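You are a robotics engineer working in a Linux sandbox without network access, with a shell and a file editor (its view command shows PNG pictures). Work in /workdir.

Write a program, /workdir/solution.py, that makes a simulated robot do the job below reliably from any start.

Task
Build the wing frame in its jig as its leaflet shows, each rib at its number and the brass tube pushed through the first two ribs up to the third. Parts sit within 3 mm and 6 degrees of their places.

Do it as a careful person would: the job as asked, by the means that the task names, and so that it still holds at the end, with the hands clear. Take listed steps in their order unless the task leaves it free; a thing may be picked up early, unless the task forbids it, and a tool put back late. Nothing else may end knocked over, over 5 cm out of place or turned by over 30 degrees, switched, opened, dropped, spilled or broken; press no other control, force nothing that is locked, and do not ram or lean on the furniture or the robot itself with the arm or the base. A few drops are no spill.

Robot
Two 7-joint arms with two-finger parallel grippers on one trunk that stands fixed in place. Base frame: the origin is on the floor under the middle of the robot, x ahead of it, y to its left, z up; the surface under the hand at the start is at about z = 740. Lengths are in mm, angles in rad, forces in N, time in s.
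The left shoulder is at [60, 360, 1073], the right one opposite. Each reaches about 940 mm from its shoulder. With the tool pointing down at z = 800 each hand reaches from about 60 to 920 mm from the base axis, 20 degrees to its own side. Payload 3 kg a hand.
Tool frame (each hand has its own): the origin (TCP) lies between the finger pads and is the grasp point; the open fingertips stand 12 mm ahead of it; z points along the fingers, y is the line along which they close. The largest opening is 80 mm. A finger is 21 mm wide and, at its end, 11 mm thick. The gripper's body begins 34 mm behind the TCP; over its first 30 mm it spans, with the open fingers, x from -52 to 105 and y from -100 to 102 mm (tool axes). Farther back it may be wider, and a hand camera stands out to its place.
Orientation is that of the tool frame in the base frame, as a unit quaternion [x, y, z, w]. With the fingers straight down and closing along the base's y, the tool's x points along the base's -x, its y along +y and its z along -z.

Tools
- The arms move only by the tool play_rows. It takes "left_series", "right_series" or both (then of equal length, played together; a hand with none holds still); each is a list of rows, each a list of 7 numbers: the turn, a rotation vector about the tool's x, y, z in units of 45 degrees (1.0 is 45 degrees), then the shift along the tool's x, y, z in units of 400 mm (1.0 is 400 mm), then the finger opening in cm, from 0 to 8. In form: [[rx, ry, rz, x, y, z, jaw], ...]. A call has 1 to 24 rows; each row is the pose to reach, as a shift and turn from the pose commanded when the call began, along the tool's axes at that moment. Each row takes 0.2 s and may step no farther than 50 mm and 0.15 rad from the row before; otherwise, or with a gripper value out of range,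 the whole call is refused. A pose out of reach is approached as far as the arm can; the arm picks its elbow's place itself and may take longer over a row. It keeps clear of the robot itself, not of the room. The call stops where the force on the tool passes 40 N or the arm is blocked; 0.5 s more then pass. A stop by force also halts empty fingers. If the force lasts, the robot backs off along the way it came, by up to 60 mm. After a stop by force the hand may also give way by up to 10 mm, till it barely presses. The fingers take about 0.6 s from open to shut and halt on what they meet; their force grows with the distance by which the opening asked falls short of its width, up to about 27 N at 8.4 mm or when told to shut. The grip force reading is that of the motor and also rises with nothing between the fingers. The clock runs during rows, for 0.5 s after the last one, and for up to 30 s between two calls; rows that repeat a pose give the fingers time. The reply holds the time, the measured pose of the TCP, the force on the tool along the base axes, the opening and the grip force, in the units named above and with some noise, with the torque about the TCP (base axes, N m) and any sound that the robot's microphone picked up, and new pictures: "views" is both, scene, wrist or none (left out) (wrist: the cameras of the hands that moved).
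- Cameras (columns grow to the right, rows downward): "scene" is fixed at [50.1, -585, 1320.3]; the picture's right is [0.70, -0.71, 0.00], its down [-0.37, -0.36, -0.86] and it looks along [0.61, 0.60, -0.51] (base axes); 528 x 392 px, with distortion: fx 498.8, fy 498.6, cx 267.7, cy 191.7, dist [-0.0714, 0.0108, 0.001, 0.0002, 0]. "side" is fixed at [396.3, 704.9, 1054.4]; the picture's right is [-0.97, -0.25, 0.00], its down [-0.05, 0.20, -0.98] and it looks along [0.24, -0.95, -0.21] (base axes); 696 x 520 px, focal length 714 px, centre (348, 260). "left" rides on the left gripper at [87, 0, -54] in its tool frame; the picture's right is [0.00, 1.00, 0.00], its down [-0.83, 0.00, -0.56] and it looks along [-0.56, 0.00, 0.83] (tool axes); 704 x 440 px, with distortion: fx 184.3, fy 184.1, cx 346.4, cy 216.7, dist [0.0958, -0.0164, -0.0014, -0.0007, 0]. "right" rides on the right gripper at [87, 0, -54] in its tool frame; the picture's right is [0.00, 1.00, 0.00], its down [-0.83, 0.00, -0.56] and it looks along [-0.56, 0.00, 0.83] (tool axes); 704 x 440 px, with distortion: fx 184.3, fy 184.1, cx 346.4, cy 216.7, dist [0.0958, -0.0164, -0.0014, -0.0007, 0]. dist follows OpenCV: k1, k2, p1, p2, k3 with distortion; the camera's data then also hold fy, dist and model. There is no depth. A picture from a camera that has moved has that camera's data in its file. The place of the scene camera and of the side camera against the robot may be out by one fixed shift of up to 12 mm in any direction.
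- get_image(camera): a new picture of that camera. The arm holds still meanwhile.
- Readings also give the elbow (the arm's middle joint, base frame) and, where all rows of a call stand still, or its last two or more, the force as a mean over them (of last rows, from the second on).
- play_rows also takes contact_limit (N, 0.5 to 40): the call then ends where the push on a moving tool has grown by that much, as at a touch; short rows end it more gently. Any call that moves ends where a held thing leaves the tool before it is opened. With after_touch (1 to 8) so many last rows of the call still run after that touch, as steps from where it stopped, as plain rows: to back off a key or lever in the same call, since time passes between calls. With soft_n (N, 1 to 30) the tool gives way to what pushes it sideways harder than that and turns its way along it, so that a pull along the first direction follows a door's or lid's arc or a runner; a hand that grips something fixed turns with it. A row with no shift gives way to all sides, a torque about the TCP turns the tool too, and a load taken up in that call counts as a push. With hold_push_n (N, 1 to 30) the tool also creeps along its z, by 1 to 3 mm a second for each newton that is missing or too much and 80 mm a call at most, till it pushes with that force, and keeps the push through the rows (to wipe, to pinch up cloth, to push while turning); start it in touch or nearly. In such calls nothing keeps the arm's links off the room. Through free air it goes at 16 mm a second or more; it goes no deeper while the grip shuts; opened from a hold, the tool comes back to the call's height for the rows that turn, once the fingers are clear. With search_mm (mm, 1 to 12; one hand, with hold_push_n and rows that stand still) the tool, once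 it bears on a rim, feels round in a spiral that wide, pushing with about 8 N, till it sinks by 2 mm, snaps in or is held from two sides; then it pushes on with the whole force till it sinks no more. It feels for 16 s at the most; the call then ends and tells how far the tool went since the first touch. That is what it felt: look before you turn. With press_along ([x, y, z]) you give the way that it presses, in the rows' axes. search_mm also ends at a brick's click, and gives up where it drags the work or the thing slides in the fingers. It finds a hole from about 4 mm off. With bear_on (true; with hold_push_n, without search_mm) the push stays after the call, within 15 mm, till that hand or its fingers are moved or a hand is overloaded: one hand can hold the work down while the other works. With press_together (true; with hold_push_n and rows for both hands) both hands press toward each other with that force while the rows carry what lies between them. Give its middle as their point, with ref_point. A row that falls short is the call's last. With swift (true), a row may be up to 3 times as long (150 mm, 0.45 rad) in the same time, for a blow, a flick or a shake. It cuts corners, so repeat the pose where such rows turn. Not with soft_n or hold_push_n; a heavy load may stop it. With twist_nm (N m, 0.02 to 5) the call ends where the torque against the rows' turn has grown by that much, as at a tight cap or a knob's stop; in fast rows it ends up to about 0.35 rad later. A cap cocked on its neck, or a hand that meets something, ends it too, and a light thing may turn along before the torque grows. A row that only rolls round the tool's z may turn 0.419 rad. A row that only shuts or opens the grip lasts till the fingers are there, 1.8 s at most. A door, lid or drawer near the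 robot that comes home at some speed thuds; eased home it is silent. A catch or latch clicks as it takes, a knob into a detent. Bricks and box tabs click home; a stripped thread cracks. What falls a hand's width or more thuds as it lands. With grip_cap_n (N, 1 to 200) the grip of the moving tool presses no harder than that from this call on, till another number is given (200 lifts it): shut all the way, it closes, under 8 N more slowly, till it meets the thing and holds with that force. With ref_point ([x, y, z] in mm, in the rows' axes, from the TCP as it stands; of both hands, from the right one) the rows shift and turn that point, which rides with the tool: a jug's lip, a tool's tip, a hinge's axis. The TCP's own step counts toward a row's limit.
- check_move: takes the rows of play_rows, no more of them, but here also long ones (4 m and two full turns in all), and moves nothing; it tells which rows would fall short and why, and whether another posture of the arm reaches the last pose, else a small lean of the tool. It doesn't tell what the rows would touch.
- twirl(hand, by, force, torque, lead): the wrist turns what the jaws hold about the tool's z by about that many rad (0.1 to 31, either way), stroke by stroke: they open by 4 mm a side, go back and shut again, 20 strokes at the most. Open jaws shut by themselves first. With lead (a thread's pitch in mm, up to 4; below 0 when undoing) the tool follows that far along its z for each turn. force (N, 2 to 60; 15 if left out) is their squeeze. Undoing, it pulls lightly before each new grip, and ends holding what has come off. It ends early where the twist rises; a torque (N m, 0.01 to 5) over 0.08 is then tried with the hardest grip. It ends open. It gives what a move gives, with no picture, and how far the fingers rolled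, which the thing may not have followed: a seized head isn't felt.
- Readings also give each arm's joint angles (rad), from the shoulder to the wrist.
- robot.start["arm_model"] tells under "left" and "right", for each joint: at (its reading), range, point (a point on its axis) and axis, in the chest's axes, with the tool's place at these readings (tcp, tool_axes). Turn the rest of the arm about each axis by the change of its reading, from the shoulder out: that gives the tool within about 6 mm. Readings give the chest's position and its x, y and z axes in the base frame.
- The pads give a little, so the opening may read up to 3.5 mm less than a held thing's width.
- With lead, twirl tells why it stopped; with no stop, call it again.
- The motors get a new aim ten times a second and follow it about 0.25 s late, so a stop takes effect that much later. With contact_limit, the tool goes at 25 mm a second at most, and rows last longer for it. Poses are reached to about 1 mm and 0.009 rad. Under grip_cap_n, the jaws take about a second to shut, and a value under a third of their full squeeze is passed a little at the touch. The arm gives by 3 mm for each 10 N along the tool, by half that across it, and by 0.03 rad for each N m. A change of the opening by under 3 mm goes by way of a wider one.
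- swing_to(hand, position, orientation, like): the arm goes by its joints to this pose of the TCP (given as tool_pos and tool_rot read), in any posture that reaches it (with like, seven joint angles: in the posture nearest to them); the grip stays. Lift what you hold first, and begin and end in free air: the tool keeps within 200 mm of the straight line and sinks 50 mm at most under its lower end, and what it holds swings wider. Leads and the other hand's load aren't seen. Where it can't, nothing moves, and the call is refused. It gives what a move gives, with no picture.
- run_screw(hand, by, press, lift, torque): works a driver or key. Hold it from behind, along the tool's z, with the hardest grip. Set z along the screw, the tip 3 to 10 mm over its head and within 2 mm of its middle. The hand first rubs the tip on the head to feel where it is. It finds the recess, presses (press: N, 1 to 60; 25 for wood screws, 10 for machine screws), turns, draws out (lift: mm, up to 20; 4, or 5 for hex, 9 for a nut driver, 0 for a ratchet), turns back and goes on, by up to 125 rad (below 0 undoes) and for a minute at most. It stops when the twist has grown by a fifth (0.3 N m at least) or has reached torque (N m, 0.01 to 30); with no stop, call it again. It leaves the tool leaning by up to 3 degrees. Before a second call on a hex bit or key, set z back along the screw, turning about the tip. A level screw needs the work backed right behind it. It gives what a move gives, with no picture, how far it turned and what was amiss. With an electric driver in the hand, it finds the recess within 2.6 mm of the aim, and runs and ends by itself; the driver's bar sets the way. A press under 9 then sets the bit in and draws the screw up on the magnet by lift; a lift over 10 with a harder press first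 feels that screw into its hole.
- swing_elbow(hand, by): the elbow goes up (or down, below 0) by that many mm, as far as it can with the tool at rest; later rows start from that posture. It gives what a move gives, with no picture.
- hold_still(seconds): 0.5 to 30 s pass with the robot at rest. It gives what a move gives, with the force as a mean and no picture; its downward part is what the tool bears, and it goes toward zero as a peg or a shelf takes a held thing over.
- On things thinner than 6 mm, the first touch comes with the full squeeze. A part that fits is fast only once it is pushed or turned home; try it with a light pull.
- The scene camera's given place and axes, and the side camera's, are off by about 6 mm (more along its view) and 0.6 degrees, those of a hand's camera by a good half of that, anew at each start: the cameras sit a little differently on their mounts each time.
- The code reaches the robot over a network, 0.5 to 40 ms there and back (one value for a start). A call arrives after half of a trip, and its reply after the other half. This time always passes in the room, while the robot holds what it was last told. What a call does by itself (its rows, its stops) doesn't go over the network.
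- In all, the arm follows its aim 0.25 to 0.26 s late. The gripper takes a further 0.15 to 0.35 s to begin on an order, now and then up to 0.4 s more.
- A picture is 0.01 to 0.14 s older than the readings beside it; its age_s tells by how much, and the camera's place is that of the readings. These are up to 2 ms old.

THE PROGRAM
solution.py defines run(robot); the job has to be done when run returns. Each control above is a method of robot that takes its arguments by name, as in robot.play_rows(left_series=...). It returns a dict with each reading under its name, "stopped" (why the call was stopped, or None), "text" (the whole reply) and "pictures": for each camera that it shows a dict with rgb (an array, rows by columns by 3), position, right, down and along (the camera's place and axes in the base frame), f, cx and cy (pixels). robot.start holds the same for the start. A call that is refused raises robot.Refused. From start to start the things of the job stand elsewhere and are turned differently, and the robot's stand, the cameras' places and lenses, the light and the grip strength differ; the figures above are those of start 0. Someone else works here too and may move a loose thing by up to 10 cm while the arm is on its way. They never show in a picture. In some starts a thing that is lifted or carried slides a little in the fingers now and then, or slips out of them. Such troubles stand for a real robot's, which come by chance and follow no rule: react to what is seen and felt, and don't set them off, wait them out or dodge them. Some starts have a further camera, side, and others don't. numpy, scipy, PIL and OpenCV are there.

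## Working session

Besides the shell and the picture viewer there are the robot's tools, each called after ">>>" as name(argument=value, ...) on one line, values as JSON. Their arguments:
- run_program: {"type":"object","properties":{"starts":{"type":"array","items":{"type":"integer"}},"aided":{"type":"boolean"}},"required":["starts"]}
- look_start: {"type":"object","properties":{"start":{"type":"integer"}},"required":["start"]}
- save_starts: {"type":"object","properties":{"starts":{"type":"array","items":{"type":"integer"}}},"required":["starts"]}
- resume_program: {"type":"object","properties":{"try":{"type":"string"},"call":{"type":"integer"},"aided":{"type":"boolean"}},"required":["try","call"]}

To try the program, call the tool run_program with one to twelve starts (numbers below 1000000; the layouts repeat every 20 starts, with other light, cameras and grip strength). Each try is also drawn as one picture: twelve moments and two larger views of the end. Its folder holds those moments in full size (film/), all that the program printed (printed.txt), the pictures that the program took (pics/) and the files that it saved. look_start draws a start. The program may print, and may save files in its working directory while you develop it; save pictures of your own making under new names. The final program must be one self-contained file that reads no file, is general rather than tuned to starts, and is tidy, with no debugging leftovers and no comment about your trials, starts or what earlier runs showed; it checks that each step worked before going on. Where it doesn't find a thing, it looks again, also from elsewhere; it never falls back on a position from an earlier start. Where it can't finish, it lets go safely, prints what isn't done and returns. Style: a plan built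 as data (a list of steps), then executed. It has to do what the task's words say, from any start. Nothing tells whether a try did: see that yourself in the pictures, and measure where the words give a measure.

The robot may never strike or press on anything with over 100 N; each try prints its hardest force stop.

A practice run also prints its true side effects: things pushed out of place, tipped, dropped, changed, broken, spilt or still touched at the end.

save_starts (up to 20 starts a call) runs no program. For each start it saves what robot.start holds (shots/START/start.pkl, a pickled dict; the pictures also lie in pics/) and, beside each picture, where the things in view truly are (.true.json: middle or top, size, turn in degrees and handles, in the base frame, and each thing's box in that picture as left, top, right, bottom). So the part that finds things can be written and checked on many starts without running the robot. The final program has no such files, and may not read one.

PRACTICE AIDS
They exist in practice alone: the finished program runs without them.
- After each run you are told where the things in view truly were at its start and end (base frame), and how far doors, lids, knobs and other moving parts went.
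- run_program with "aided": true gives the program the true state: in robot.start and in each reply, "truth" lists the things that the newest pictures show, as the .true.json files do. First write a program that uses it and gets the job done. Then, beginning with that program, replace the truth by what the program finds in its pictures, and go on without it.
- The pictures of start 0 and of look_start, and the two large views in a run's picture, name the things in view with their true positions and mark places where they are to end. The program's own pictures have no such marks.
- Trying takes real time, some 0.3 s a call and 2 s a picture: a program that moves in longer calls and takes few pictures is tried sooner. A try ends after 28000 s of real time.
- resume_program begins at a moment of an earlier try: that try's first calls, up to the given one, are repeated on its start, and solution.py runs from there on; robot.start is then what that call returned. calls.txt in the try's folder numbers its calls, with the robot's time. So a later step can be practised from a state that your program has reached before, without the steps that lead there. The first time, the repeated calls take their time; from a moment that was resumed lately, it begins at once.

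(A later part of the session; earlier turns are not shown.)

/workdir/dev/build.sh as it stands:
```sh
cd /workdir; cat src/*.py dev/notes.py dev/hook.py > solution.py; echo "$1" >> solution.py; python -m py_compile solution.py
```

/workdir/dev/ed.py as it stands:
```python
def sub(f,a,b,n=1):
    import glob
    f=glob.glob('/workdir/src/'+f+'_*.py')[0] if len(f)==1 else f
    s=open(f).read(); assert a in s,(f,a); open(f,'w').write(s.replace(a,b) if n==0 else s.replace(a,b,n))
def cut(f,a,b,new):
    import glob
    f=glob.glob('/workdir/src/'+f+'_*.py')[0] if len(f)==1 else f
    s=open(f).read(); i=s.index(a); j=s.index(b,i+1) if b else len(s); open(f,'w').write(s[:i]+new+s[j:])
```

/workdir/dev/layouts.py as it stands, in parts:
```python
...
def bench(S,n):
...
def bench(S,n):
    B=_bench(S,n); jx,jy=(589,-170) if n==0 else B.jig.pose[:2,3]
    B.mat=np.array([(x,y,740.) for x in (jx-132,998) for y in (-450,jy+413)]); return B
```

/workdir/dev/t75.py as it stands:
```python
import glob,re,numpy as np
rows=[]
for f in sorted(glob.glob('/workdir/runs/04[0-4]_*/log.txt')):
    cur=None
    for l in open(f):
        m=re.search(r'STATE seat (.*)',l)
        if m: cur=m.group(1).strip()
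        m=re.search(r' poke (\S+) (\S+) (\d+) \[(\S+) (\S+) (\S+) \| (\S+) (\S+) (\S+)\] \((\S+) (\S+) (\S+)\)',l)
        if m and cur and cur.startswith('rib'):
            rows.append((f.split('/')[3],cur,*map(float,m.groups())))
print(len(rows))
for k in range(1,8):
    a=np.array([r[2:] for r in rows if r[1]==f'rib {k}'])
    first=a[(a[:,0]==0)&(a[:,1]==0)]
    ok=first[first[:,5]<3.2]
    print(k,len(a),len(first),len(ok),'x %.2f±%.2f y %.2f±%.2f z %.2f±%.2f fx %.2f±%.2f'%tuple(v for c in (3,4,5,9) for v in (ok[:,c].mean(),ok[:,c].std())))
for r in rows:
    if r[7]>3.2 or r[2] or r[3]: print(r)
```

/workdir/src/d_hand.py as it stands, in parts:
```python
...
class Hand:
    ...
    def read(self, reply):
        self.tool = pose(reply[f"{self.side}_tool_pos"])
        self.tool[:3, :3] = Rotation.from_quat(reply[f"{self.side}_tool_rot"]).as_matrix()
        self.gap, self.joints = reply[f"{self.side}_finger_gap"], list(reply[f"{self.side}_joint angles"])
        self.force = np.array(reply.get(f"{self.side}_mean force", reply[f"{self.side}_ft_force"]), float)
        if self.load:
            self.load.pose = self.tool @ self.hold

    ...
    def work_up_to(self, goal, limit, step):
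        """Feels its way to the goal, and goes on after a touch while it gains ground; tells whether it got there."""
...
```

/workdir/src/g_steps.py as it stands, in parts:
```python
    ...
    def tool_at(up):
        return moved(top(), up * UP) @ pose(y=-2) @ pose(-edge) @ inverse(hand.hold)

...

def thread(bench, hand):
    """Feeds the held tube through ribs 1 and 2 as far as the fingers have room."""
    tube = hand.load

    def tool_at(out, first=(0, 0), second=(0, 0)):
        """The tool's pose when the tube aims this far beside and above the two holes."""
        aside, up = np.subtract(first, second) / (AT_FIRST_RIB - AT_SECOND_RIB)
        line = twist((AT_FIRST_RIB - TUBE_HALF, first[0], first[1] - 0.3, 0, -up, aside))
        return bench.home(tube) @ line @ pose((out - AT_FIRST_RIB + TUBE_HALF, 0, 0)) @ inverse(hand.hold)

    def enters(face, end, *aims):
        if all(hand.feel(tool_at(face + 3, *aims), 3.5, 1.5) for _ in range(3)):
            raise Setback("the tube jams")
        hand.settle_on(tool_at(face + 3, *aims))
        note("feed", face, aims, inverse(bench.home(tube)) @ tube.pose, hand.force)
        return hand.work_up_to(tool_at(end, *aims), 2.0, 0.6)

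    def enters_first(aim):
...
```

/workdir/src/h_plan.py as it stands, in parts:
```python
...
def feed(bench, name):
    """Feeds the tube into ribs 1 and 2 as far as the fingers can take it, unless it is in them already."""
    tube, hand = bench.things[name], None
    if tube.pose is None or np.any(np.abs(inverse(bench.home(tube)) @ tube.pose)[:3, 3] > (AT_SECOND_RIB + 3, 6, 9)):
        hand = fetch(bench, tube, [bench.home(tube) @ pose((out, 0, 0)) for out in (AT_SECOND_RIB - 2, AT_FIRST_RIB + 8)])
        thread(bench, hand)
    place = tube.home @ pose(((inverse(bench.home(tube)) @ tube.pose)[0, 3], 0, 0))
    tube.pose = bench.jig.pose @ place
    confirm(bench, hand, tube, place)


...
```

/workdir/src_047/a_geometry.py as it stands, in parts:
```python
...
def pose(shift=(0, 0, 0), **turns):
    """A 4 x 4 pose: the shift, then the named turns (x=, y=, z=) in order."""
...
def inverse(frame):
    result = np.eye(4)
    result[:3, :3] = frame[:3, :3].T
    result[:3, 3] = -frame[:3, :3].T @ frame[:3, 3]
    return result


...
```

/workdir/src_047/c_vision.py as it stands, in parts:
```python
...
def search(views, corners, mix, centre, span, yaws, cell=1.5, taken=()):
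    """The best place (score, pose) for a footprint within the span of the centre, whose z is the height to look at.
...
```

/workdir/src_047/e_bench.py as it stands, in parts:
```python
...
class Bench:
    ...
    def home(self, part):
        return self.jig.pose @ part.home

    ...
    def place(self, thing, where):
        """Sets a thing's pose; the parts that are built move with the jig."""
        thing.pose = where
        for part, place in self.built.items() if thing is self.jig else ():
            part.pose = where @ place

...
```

```bash
cd /workdir; for r in 120 122 125 129; do echo == $r; grep -E "STATE seat| poke | HOLD|PLACED|guard" runs/047_start$r/log.txt | cut -c1-150 | grep -B4 -A4 -E " poke (-0.70|0 1|0.70)" ; done; sed -i "s#04\[0-4\]_#047_#" dev/t75.py; python dev/t75.py
```

```text
== 120
 928 #533 STATE seat rib 2
 940 #536 HOLD rib 2 0.89 0.03 3.80
 956 #549 poke 0 0 14 [0.10 0.55 5.81 | 0.21 -0.08 -0.08] (-0.24 1.01 1.73)
 961 #551 HOLD rib 2 0.86 -0.29 3.80
 977 #558 poke -0.70 0 14 [-0.51 0.70 0.24 | 0.05 0.04 -0.07] (-0.44 1.68 4.44)
 988 #564 PLACED rib 2 0.93 [-0.50 -0.53 0.29 | -0.99 0.14 -0.04] (0.50 0.59 0.37)
1034 #601 STATE seat rib 3
1043 #604 HOLD rib 3 0.88 -0.24 3.30
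1065 #620 poke 0 0 14 [0.09 -0.11 -0.28 | -0.07 -0.07 -0.01] (-0.84 -0.45 3.79)
== 122
 779 #429 guard [0.18 -0.66 -0.27 | -0.23 0.01 -0.02] (0.60 0.10 0.90)
 781 #430 HOLD rib 1 0.82 0.25 3.90
 793 #441 poke 0 0 23 [-0.38 0.66 5.63 | 0.10 -0.10 -0.38] (0.54 1.62 1.79)
 797 #443 HOLD rib 1 0.93 0.16 3.90
 814 #458 poke -0.70 0 23 [-0.45 0.23 6.11 | 0.10 -0.18 -0.39] (-0.10 0.93 1.79)
 819 #460 HOLD rib 1 0.91 0.10 3.90
 838 #475 poke 0 0 23 [-0.06 0.44 5.61 | -0.25 -0.28 0.06] (-0.34 1.40 1.74)
 842 #477 HOLD rib 1 0.81 0.44 3.90
 861 #492 poke 0.70 0 23 [0.83 0.54 5.77 | 0.21 -0.04 0.07] (-0.09 1.20 2.22)
 866 #494 HOLD rib 1 0.87 0.29 3.90
 882 #504 poke 0 1 23 [0.36 0.54 0.08 | 0.12 -0.15 0.06] (-0.88 1.32 4.62)
 897 #512 PLACED rib 1 0.89 [-1.14 -0.78 0.19 | -0.87 -0.00 0.09] (1.14 0.84 0.19)
 944 #550 STATE seat rib 2
 954 #553 HOLD rib 2 0.86 -1.68 3.50
 975 #569 poke 0 0 14 [0.36 -0.31 -1.46 | -0.25 -0.12 0.17] (-0.75 -0.54 3.88)
== 125
 980 #558 STATE seat rib 3
 990 #561 HOLD rib 3 0.77 0.95 3.20
1006 #572 poke 0 0 14 [0.08 -0.13 6.05 | 0.09 0.07 0.30] (-0.38 -0.79 3.24)
1010 #574 HOLD rib 3 0.86 -1.28 3.20
1026 #587 poke -0.70 0 14 [-0.22 -0.09 6.22 | 0.30 0.05 0.17] (-0.06 -0.25 1.52)
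1032 #589 HOLD rib 3 0.86 -1.38 3.20
1043 #595 poke 0 0 14 [0.31 -0.13 5.60 | 0.06 -0.07 -0.06] (0.20 -0.75 2.76)
1048 #597 HOLD rib 3 0.86 -1.75 3.20
1068 #613 poke 0.70 0 14 [0.89 0.03 -1.69 | -0.40 -0.08 0.07] (-0.84 -0.94 4.53)
1079 #619 PLACED rib 3 0.93 [-0.09 -0.07 0.21 | -0.21 0.19 0.34] (0.09 0.43 0.31)
1120 #655 STATE seat rib 4
1130 #658 HOLD rib 4 0.84 0.12 3.00
1146 #665 poke 0 0 14 [-0.16 0.15 0.60 | -0.00 -0.10 -0.04] (-0.89 1.37 4.59)
--
1278 #759 STATE seat rib 6
1285 #762 HOLD rib 6 0.72 -2.14 3.10
1295 #767 poke 0 0 14 [0.22 0.10 3.42 | 0.01 0.13 0.09] (0.09 0.94 4.16)
1299 #769 HOLD rib 6 0.72 0.33 3.10
1317 #785 poke -0.70 0 14 [-0.54 0.22 -2.26 | -0.29 -0.33 -0.05] (0.53 0.91 4.28)
1327 #791 PLACED rib 6 0.88 [-0.34 -0.26 0.29 | -0.18 0.08 0.08] (0.34 0.30 0.33)
1363 #819 STATE seat rib 7
1392 #836 guard [0.13 0.27 0.67 | 0.00 -0.06 -0.07] (-0.20 -0.60 -0.90)
1394 #837 HOLD rib 7 0.78 -3.77 2.90
== 129
 861 #484 guard [-0.19 0.22 -0.08 | -0.13 -0.12 -0.12] (0.00 1.10 -0.50)
 863 #485 HOLD rib 1 0.91 0.45 3.50
 882 #500 poke 0 0 23 [0.18 -0.26 4.97 | -0.06 0.44 -0.43] (-0.39 0.01 1.43)
 886 #502 HOLD rib 1 0.91 0.35 3.50
 905 #513 poke -0.70 0 23 [-0.41 0.15 -0.04 | 0.14 0.10 0.05] (-0.61 0.94 4.65)
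 920 #521 PLACED rib 1 0.94 [-0.34 -0.20 0.29 | -0.49 -0.04 0.05] (0.34 0.24 0.35)
 959 #546 STATE seat rib 2
 971 #550 HOLD rib 2 0.88 -0.49 3.50
 998 #567 poke 0 0 14 [-0.47 -0.19 0.11 | 0.08 -0.20 0.20] (-0.73 -0.17 4.52)
80
1 15 11 8 x -0.21±0.13 y 0.18±0.45 z 0.36±0.26 fx -0.38±0.32
2 11 10 9 x 0.24±0.30 y -0.12±0.31 z -0.04±0.54 fx -0.73±0.21
3 13 11 9 x 0.05±0.36 y -0.04±0.20 z -0.33±0.85 fx -0.71±0.41
4 10 10 10 x 0.29±0.30 y -0.14±0.26 z 0.05±0.59 fx -0.86±0.37
5 10 10 10 x 0.14±0.29 y -0.07±0.22 z -0.13±0.45 fx -0.84±0.36
6 11 10 9 x 0.21±0.23 y -0.05±0.22 z 0.06±0.29 fx -0.54±0.47
7 10 10 10 x 0.09±0.32 y -0.11±0.22 z -0.07±0.34 fx -0.51±0.57
('047_start120', 'rib 2', 0.0, 0.0, 14.0, 0.1, 0.55, 5.81, 0.21, -0.08, -0.08, -0.24, 1.01, 1.73)
('047_start120', 'rib 2', -0.7, 0.0, 14.0, -0.51, 0.7, 0.24, 0.05, 0.04, -0.07, -0.44, 1.68, 4.44)
('047_start122', 'rib 1', 0.0, 0.0, 23.0, -0.38, 0.66, 5.63, 0.1, -0.1, -0.38, 0.54, 1.62, 1.79)
('047_start122', 'rib 1', -0.7, 0.0, 23.0, -0.45, 0.23, 6.11, 0.1, -0.18, -0.39, -0.1, 0.93, 1.79)
('047_start122', 'rib 1', 0.0, 0.0, 23.0, -0.06, 0.44, 5.61, -0.25, -0.28, 0.06, -0.34, 1.4, 1.74)
('047_start122', 'rib 1', 0.7, 0.0, 23.0, 0.83, 0.54, 5.77, 0.21, -0.04, 0.07, -0.09, 1.2, 2.22)
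('047_start122', 'rib 1', 0.0, 1.0, 23.0, 0.36, 0.54, 0.08, 0.12, -0.15, 0.06, -0.88, 1.32, 4.62)
('047_start125', 'rib 3', 0.0, 0.0, 14.0, 0.08, -0.13, 6.05, 0.09, 0.07, 0.3, -0.38, -0.79, 3.24)
('047_start125', 'rib 3', -0.7, 0.0, 14.0, -0.22, -0.09, 6.22, 0.3, 0.05, 0.17, -0.06, -0.25, 1.52)
('047_start125', 'rib 3', 0.0, 0.0, 14.0, 0.31, -0.13, 5.6, 0.06, -0.07, -0.06, 0.2, -0.75, 2.76)
('047_start125', 'rib 3', 0.7, 0.0, 14.0, 0.89, 0.03, -1.69, -0.4, -0.08, 0.07, -0.84, -0.94, 4.53)
('047_start125', 'rib 6', 0.0, 0.0, 14.0, 0.22, 0.1, 3.42, 0.01, 0.13, 0.09, 0.09, 0.94, 4.16)
('047_start125', 'rib 6', -0.7, 0.0, 14.0, -0.54, 0.22, -2.26, -0.29, -0.33, -0.05, 0.53, 0.91, 4.28)
('047_start129', 'rib 1', 0.0, 0.0, 23.0, 0.18, -0.26, 4.97, -0.06, 0.44, -0.43, -0.39, 0.01, 1.43)
('047_start129', 'rib 1', -0.7, 0.0, 23.0, -0.41, 0.15, -0.04, 0.14, 0.1, 0.05, -0.61, 0.94, 4.65)
```

```bash
cd /workdir; awk '/STATE seat rib 2/{n++} n==1' runs/044_start119/log.txt | grep -v -E " (fit|spot|found|face) " | head -32 | cut -c1-150; echo; awk '/STATE seat rib 3/{n++} n==1' runs/047_start125/log.txt | grep -v -E " (fit|spot|found|face) " | head -50 | cut -c1-150;  cat > dev/t76.py <<'E'
import glob,re,numpy as np
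for pat in ('04[34]','047'):
  rows={}
  for f in sorted(glob.glob(f'/workdir/runs/{pat}_*/log.txt')):
    t=open(f).read(); t=t[t.rfind('STEP check the whole'):] if 'STEP check the whole' in t else ''
    for m in re.finditer(r'PLACED (rib \d|lower spar|upper spar|tube) (\S+) \[(\S+) (\S+) (\S+) \|',t): rows.setdefault(m.group(1),[]).append([float(v) for v in m.groups()[1:]])
  for k,v in rows.items(): print(pat,k,len(v),np.round(np.mean(v,0),2),np.round(np.std(v,0),2))
E
python dev/t76.py
```

```text
1399 #550 STATE seat rib 2
1413 #553 HOLD rib 2 0.92 0.43 3.60
1428 #565 press (0.40 0.20 -6.90) (0.41 -0.16 0.00)
1431 #566 press (0.50 -0.20 -8.90) (-0.27 0.05 3.42)
1435 #567 press (0.10 -0.30 -9.20) (-1.05 0.04 4.46)
1437 #568 press (0.30 0.00 -12.00) (-0.91 0.24 2.05)
1440 #569 press (0.40 0.10 -12.20) (-0.62 -0.34 4.12)
1440 #569 poke 0 0 14 [0.19 -0.36 1.95 | -0.02 0.07 -0.17] (-0.62 -0.34 4.12)
1454 #575 PLACED rib 2 0.90 [-1.08 -0.13 1.97 | -0.30 2.51 -0.12] (1.16 0.33 3.44)
1454 #575 SETBACK the rib 2 is not in its place 
1462 #578 parked (-0.40 0.16 0.04 2.06 -0.01 0.93 -0.35)
1482 #587 parked (-0.17 0.16 -0.19 2.05 0.04 0.93 -0.38)
1514 #597 ribs 0 (3 1 4 0 5 2) (0.00 0.88 0.94 0.89 0.88 0.92)
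1515 #597 ribs 180 (6 1 3 5 2 4) (0.57 0.51 0.00 0.34 0.54 0.84)
1520 #597 STEP stand rib 2 at its number 1
1520 #597 route rib 2 3.33 R x20 z19.5 l0 r0 o16 c3 None
1530 #599 parked (-0.36 0.16 0.01 2.06 -0.00 0.93 -0.35)
1544 #607 route rib 2 3.33 R x20 z19.5 l0 r0 o16 c3 None
1547 #609 last look rib 2 0.95 96 [0.22 -0.34 0.01 | 0.00 0.00 0.07]
1567 #633 gripped rib 2 3.80 4.00 (0.71 -0.74 -0.45) (0.12 -0.18 0.10)

 980 #558 STATE seat rib 3
 990 #561 HOLD rib 3 0.77 0.95 3.20
1001 #570 press (0.00 0.00 -4.80) (-0.09 -0.10 0.22)
1003 #571 press (0.00 -0.20 -7.70) (0.08 0.01 0.34)
1006 #572 press (0.20 0.00 -7.90) (-0.38 -0.79 3.24)
1006 #572 poke 0 0 14 [0.08 -0.13 6.05 | 0.09 0.07 0.30] (-0.38 -0.79 3.24)
1010 #574 HOLD rib 3 0.86 -1.28 3.20
1024 #586 press (0.00 -0.20 -5.60) (0.11 0.44 0.03)
1026 #587 press (0.00 -0.20 -8.30) (-0.06 -0.25 1.52)
1026 #587 poke -0.70 0 14 [-0.22 -0.09 6.22 | 0.30 0.05 0.17] (-0.06 -0.25 1.52)
1032 #589 HOLD rib 3 0.86 -1.38 3.20
1039 #593 press (-0.10 0.10 -4.70) (0.35 -0.16 0.36)
1041 #594 press (-0.20 -0.10 -7.40) (0.30 -0.10 0.71)
1043 #595 press (0.40 -0.30 -8.00) (0.20 -0.75 2.76)
1043 #595 poke 0 0 14 [0.31 -0.13 5.60 | 0.06 -0.07 -0.06] (0.20 -0.75 2.76)
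1048 #597 HOLD rib 3 0.86 -1.75 3.20
1061 #609 press (0.60 -0.10 -4.70) (-0.06 0.02 -0.18)
1062 #610 press (0.70 -0.30 -9.50) (-0.05 -0.11 0.06)
1064 #611 press (0.90 0.10 -14.80) (-0.13 0.00 0.20)
1066 #612 press (0.50 0.40 -15.50) (-0.07 -0.51 2.30)
1068 #613 press (0.10 0.10 0.00) (-0.83 -0.95 4.53)
1068 #613 poke 0.70 0 14 [0.89 0.03 -1.69 | -0.40 -0.08 0.07] (-0.84 -0.94 4.53)
1079 #619 PLACED rib 3 0.93 [-0.09 -0.07 0.21 | -0.21 0.19 0.34] (0.09 0.43 0.31)
1079 #619 STATE stand rib 4 at its number
1079 #619 STEP stand rib 4 at its number 0
1079 #619 route rib 4 7.33 Lf x20 z19.5 l0 r0 o16 c7 None
1083 #621 parked (-0.03 0.17 -0.34 2.06 0.08 0.93 -0.41)
1095 #628 route rib 4 7.33 Lf x20 z19.5 l0 r0 o16 c7 None
1098 #630 last look rib 4 0.91 52 [-0.09 0.14 -0.06 | -0.00 -0.00 -0.03]
1117 #654 gripped rib 4 3.00 4.00 (-0.06 -0.00 -0.21) (0.09 -0.20 0.00)
1120 #655 STATE seat rib 4
1130 #658 HOLD rib 4 0.84 0.12 3.00
1134 #660 press (-0.10 0.10 -4.90) (0.11 0.13 0.18)
1136 #661 press (-0.20 -0.10 -7.70) (0.38 0.02 0.53)
1139 #662 press (-0.10 0.10 -10.70) (0.43 1.42 0.88)
1141 #663 press (0.10 0.30 -13.50) (0.06 0.87 1.00)
1144 #664 press (0.10 0.30 -13.50) (-0.50 0.64 2.94)
1146 #665 press (0.00 0.00 0.00) (-0.88 1.37 4.59)
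1146 #665 poke 0 0 14 [-0.16 0.15 0.60 | -0.00 -0.10 -0.04] (-0.89 1.37 4.59)
1158 #671 PLACED rib 4 0.92 [-0.81 -0.43 0.24 | -0.71 0.15 0.15] (0.81 0.51 0.32)
1158 #671 STATE stand rib 5 at its number
1158 #671 STEP stand rib 5 at its number 0
1158 #671 route rib 5 3.33 R x20 z19.5 l0 r0 o16 c3 None
1166 #674 parked (-0.49 0.16 0.14 2.06 -0.03 0.93 -0.34)
1179 #682 route rib 5 3.33 R x20 z19.5 l0 r0 o16 c3 None
1182 #684 last look rib 5 0.95 94 [-0.22 0.14 -0.04 | 0.00 0.00 -0.12]
1200 #705 gripped rib 5 2.90 4.00 (-0.05 0.34 -0.21) (-0.06 -0.18 0.05)
1203 #706 STATE seat rib 5
1212 #709 HOLD rib 5 0.82 -1.61 2.90
1225 #721 press (0.20 -0.30 -4.30) (0.20 0.41 -0.23)
04[34] lower spar 17 [ 0.91  0.   -0.09 -0.21] [0.04 0.06 0.22 0.2 ]
04[34] rib 1 17 [ 0.91 -0.48 -0.48  0.67] [0.03 0.65 0.21 0.17]
04[34] rib 2 17 [ 0.95 -0.69 -0.1   0.33] [0.02 0.57 0.19 0.09]
04[34] rib 3 17 [ 0.95 -0.5  -0.14  0.27] [0.02 0.52 0.25 0.08]
04[34] rib 4 17 [ 0.94 -0.47  0.08  0.16] [0.03 0.48 0.24 0.09]
04[34] rib 5 17 [ 0.93 -0.33  0.1   0.1 ] [0.02 0.44 0.24 0.08]
04[34] rib 6 17 [ 0.95 -0.5  -0.06  0.05] [0.02 0.45 0.2  0.14]
04[34] rib 7 17 [ 0.92 -0.56  0.07  0.07] [0.02 0.41 0.25 0.11]
04[34] upper spar 17 [ 0.96 -0.48  0.16  0.32] [0.03 0.6  0.43 0.19]
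04[34] tube 17 [ 0.95  0.82 -0.17 -0.73] [0.01 0.93 0.57 0.2 ]
047 lower spar 10 [ 0.91  0.04 -0.19 -0.26] [0.04 0.07 0.2  0.17]
047 rib 1 10 [ 0.9   0.05 -0.66  0.74] [0.02 0.56 0.19 0.09]
047 rib 2 10 [ 0.96 -0.11 -0.15  0.44] [0.01 0.48 0.19 0.1 ]
047 rib 3 10 [ 0.95 -0.03 -0.06  0.38] [0.02 0.41 0.19 0.06]
047 rib 4 10 [ 0.96 -0.09  0.14  0.2 ] [0.01 0.41 0.24 0.09]
047 rib 5 10 [0.94 0.03 0.12 0.1 ] [0.02 0.33 0.29 0.06]
047 rib 6 10 [ 0.94 -0.09  0.16  0.01] [0.02 0.4  0.17 0.15]
047 rib 7 10 [ 0.93 -0.18  0.16  0.01] [0.01 0.5  0.26 0.09]
047 upper spar 10 [ 0.96 -0.5  -0.07  0.26] [0.02 0.44 0.26 0.1 ]
047 tube 10 [ 0.95  0.25 -0.2  -0.25] [0.01 0.47 0.32 0.09]
```

```bash
cd /workdir; cat > dev/t77.py <<'E'
import glob,re,numpy as np
rows=[]
for f in sorted(glob.glob('/workdir/runs/04[0-47]_*/log.txt')+glob.glob('/workdir/runs/03[5-9]_*/log.txt')):
    cur=None
    for l in open(f):
        m=re.search(r'STATE seat (.*)',l)
        if m: cur=m.group(1).strip(); holds=[]
        m=re.search(r'HOLD (.*) (\S+) (\S+) (\S+)$',l)
        if m: holds.append(tuple(map(float,m.groups()[1:])))
        m=re.search(r' poke (\S+) (\S+) (\d+) \[(\S+) (\S+) (\S+) \|',l)
        if m and cur and cur.startswith('rib') and float(m.group(6))<3.2:
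            applied=sum(s for sh,s,g in holds if sh>0.6 and s<-1.5)
            rows.append((f.split('/')[3],cur,holds[0][0],holds[0][1],holds[0][2],applied,float(m.group(6)),round(applied-float(m.group(6)),2)))
print(len(rows))
a=np.array([r[2:] for r in rows])
print('est-true',np.mean(a[:,1]-a[:,5]),np.std(a[:,1]-a[:,5]))
for r in rows:
    if abs(r[3])>1.3 or abs(r[7])>1.0: print(r)
E
python dev/t77.py
```

```text
Traceback (most recent call last):
  File "/workdir/dev/t77.py", line 9, in <module>
    if m: holds.append(tuple(map(float,m.groups()[1:])))
                       ~~~~~^^^^^^^^^^^^^^^^^^^^^^^^^^^
ValueError: could not convert string to float: '(0.48'
```

```bash
cd /workdir; sed -i "s/r'HOLD (.\*) (\\\\S+) (\\\\S+) (\\\\S+)\$'/r'HOLD (rib .) ([-0-9.]+) ([-0-9.]+) ([-0-9.]+)\$'/; s/and float(m.group(6))<3.2:/and float(m.group(6))<3.2 and holds:/" dev/t77.py; grep HOLD dev/t77.py; python dev/t77.py
```

```text
        m=re.search(r'HOLD (rib .) ([-0-9.]+) ([-0-9.]+) ([-0-9.]+)$',l)
245
est-true 0.15910204081632653 0.8467831142913139
('041_start56', 'rib 2', 0.86, -4.61, 3.6, -4.61, -2.05, -2.56)
('041_start68', 'rib 2', 0.85, -1.05, 3.6, 0, 1.68, -1.68)
('041_start68', 'rib 7', 0.8, 2.09, 3.3, 0, -0.46, 0.46)
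('041_start70', 'rib 1', 0.92, -1.73, 3.9, -1.73, -3.78, 2.05)
('041_start74', 'rib 3', 0.86, -1.53, 3.1, -1.53, -1.03, -0.5)
('041_start74', 'rib 4', 0.54, 3.69, 3.1, 0, 0.02, -0.02)
('041_start74', 'rib 7', 0.85, -2.04, 3.1, -2.04, 0.5, -2.54)
('041_start76', 'rib 3', 0.79, -1.5, 3.0, 0, 0.24, -0.24)
('041_start76', 'rib 4', 0.8, -1.18, 3.3, 0, 1.17, -1.17)
('043_start100', 'rib 4', 0.79, -1.07, 3.1, 0, 1.25, -1.25)
('043_start100', 'rib 7', 0.76, -2.04, 3.2, -2.04, 1.37, -3.41)
('043_start101', 'rib 4', 0.8, -2.23, 2.9, -2.23, 0.23, -2.46)
('043_start101', 'rib 5', 0.84, -1.77, 3.1, -1.77, 0.57, -2.34)
('043_start102', 'rib 1', 0.9, -1.07, 3.5, 0, 2.12, -2.12)
('043_start102', 'rib 2', 0.85, 1.63, 3.5, 0, 0.25, -0.25)
('043_start102', 'rib 4', 0.81, 1.5, 3.4, 0, -0.28, 0.28)
('043_start102', 'rib 5', 0.79, 1.33, 2.9, 0, 0.47, -0.47)
('043_start103', 'rib 4', 0.78, -2.71, 3.1, -2.71, -0.27, -2.44)
('043_start103', 'rib 5', 0.86, -1.35, 3.4, 0, 0.09, -0.09)
('043_start103', 'rib 7', 0.7, -3.75, 3.3, -3.75, -1.15, -2.6)
('043_start105', 'rib 3', 0.85, -1.35, 3.2, 0, 0.26, -0.26)
('043_start106', 'rib 4', 0.89, -2.08, 2.9, -2.08, 0.7, -2.78)
('043_start106', 'rib 7', 0.77, -2.27, 3.4, -2.27, 0.1, -2.37)
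('043_start109', 'rib 2', 0.74, -1.31, 3.4, 0, 0.63, -0.63)
('044_start110', 'rib 1', 0.8, 2.84, 3.8, 0, 0.28, -0.28)
('044_start110', 'rib 5', 0.84, 1.98, 3.0, 0, -0.47, 0.47)
('044_start112', 'rib 3', 0.86, 1.56, 3.1, 0, 0.22, -0.22)
('044_start113', 'rib 3', 0.89, -2.07, 2.8, -2.07, -0.86, -1.21)
('044_start113', 'rib 5', 0.87, -1.47, 3.3, 0, 0.41, -0.41)
('044_start114', 'rib 7', 0.84, -1.22, 3.1, 0, 1.19, -1.19)
('044_start115', 'rib 6', 0.83, 1.41, 3.1, 0, -0.1, 0.1)
('044_start115', 'rib 7', 0.83, -2.19, 2.7, -2.19, -1.79, -0.4)
('044_start117', 'rib 4', 0.84, -1.7, 3.0, -1.7, -1.12, -0.58)
('044_start119', 'rib 2', 0.92, 0.43, 3.6, 0, 1.95, -1.95)
('044_start119', 'rib 2', 0.88, 0.02, 3.8, 0, 1.56, -1.56)
('044_start119', 'rib 2', 0.87, -0.42, 3.4, 0, 1.81, -1.81)
('044_start119', 'rib 2', 0.88, -0.34, 3.4, 0, 1.92, -1.92)
('044_start119', 'rib 2', 0.88, -0.27, 3.5, 0, 1.56, -1.56)
('044_start119', 'rib 2', 0.88, -0.01, 3.6, 0, 2.07, -2.07)
('047_start121', 'rib 2', 0.86, -1.44, 3.6, 0, 0.31, -0.31)
('047_start121', 'rib 3', 0.86, -2.08, 3.0, -2.08, -1.83, -0.25)
('047_start122', 'rib 2', 0.86, -1.68, 3.5, -1.68, -1.46, -0.22)
('047_start122', 'rib 3', 0.86, -1.62, 2.9, -1.62, -1.32, -0.3)
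('047_start125', 'rib 5', 0.82, -1.61, 2.9, -1.61, -1.2, -0.41)
('047_start125', 'rib 6', 0.72, -2.14, 3.1, -2.14, -2.26, 0.12)
('047_start125', 'rib 7', 0.78, -3.77, 2.9, -3.77, -0.75, -3.02)
('047_start126', 'rib 2', 0.92, -2.22, 3.6, -2.22, 0.46, -2.68)
('047_start127', 'rib 2', 0.88, 1.38, 3.3, 0, -0.12, 0.12)
('047_start127', 'rib 5', 0.82, 1.35, 3.3, 0, 0.48, -0.48)
('047_start128', 'rib 3', 0.86, 1.97, 3.2, 0, 0.43, -0.43)
('047_start129', 'rib 3', 0.87, -1.68, 3.1, -1.68, -1.29, -0.39)
('047_start129', 'rib 4', 0.85, -1.93, 3.0, -1.93, -1.54, -0.39)
```

```bash
cd /workdir/dev; cat > e7.py <<'E'
from ed import *
sub('g','''        return hand.work_up_to(tool_at(end, *aims), 2.0, 0.6)
''','''        return hand.work_up_to(tool_at(end, *aims), 2.0, 0.6) or stands_out(bench, tube) < min(end + 1, face - 1.4)
''')
sub('g','def thread(bench, hand):','''def stands_out(bench, tube):
    """How far the tube has yet to go to its place."""
    return (inverse(bench.home(tube)) @ tube.pose)[0, 3]


def thread(bench, hand):''')
sub('h','place = tube.home @ pose(((inverse(bench.home(tube)) @ tube.pose)[0, 3], 0, 0))','place = tube.home @ pose((stands_out(bench, tube), 0, 0))')
E
PYTHONPATH=. python e7.py; cd ..; sh dev/build.sh ''
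```

```text
(no output)
```

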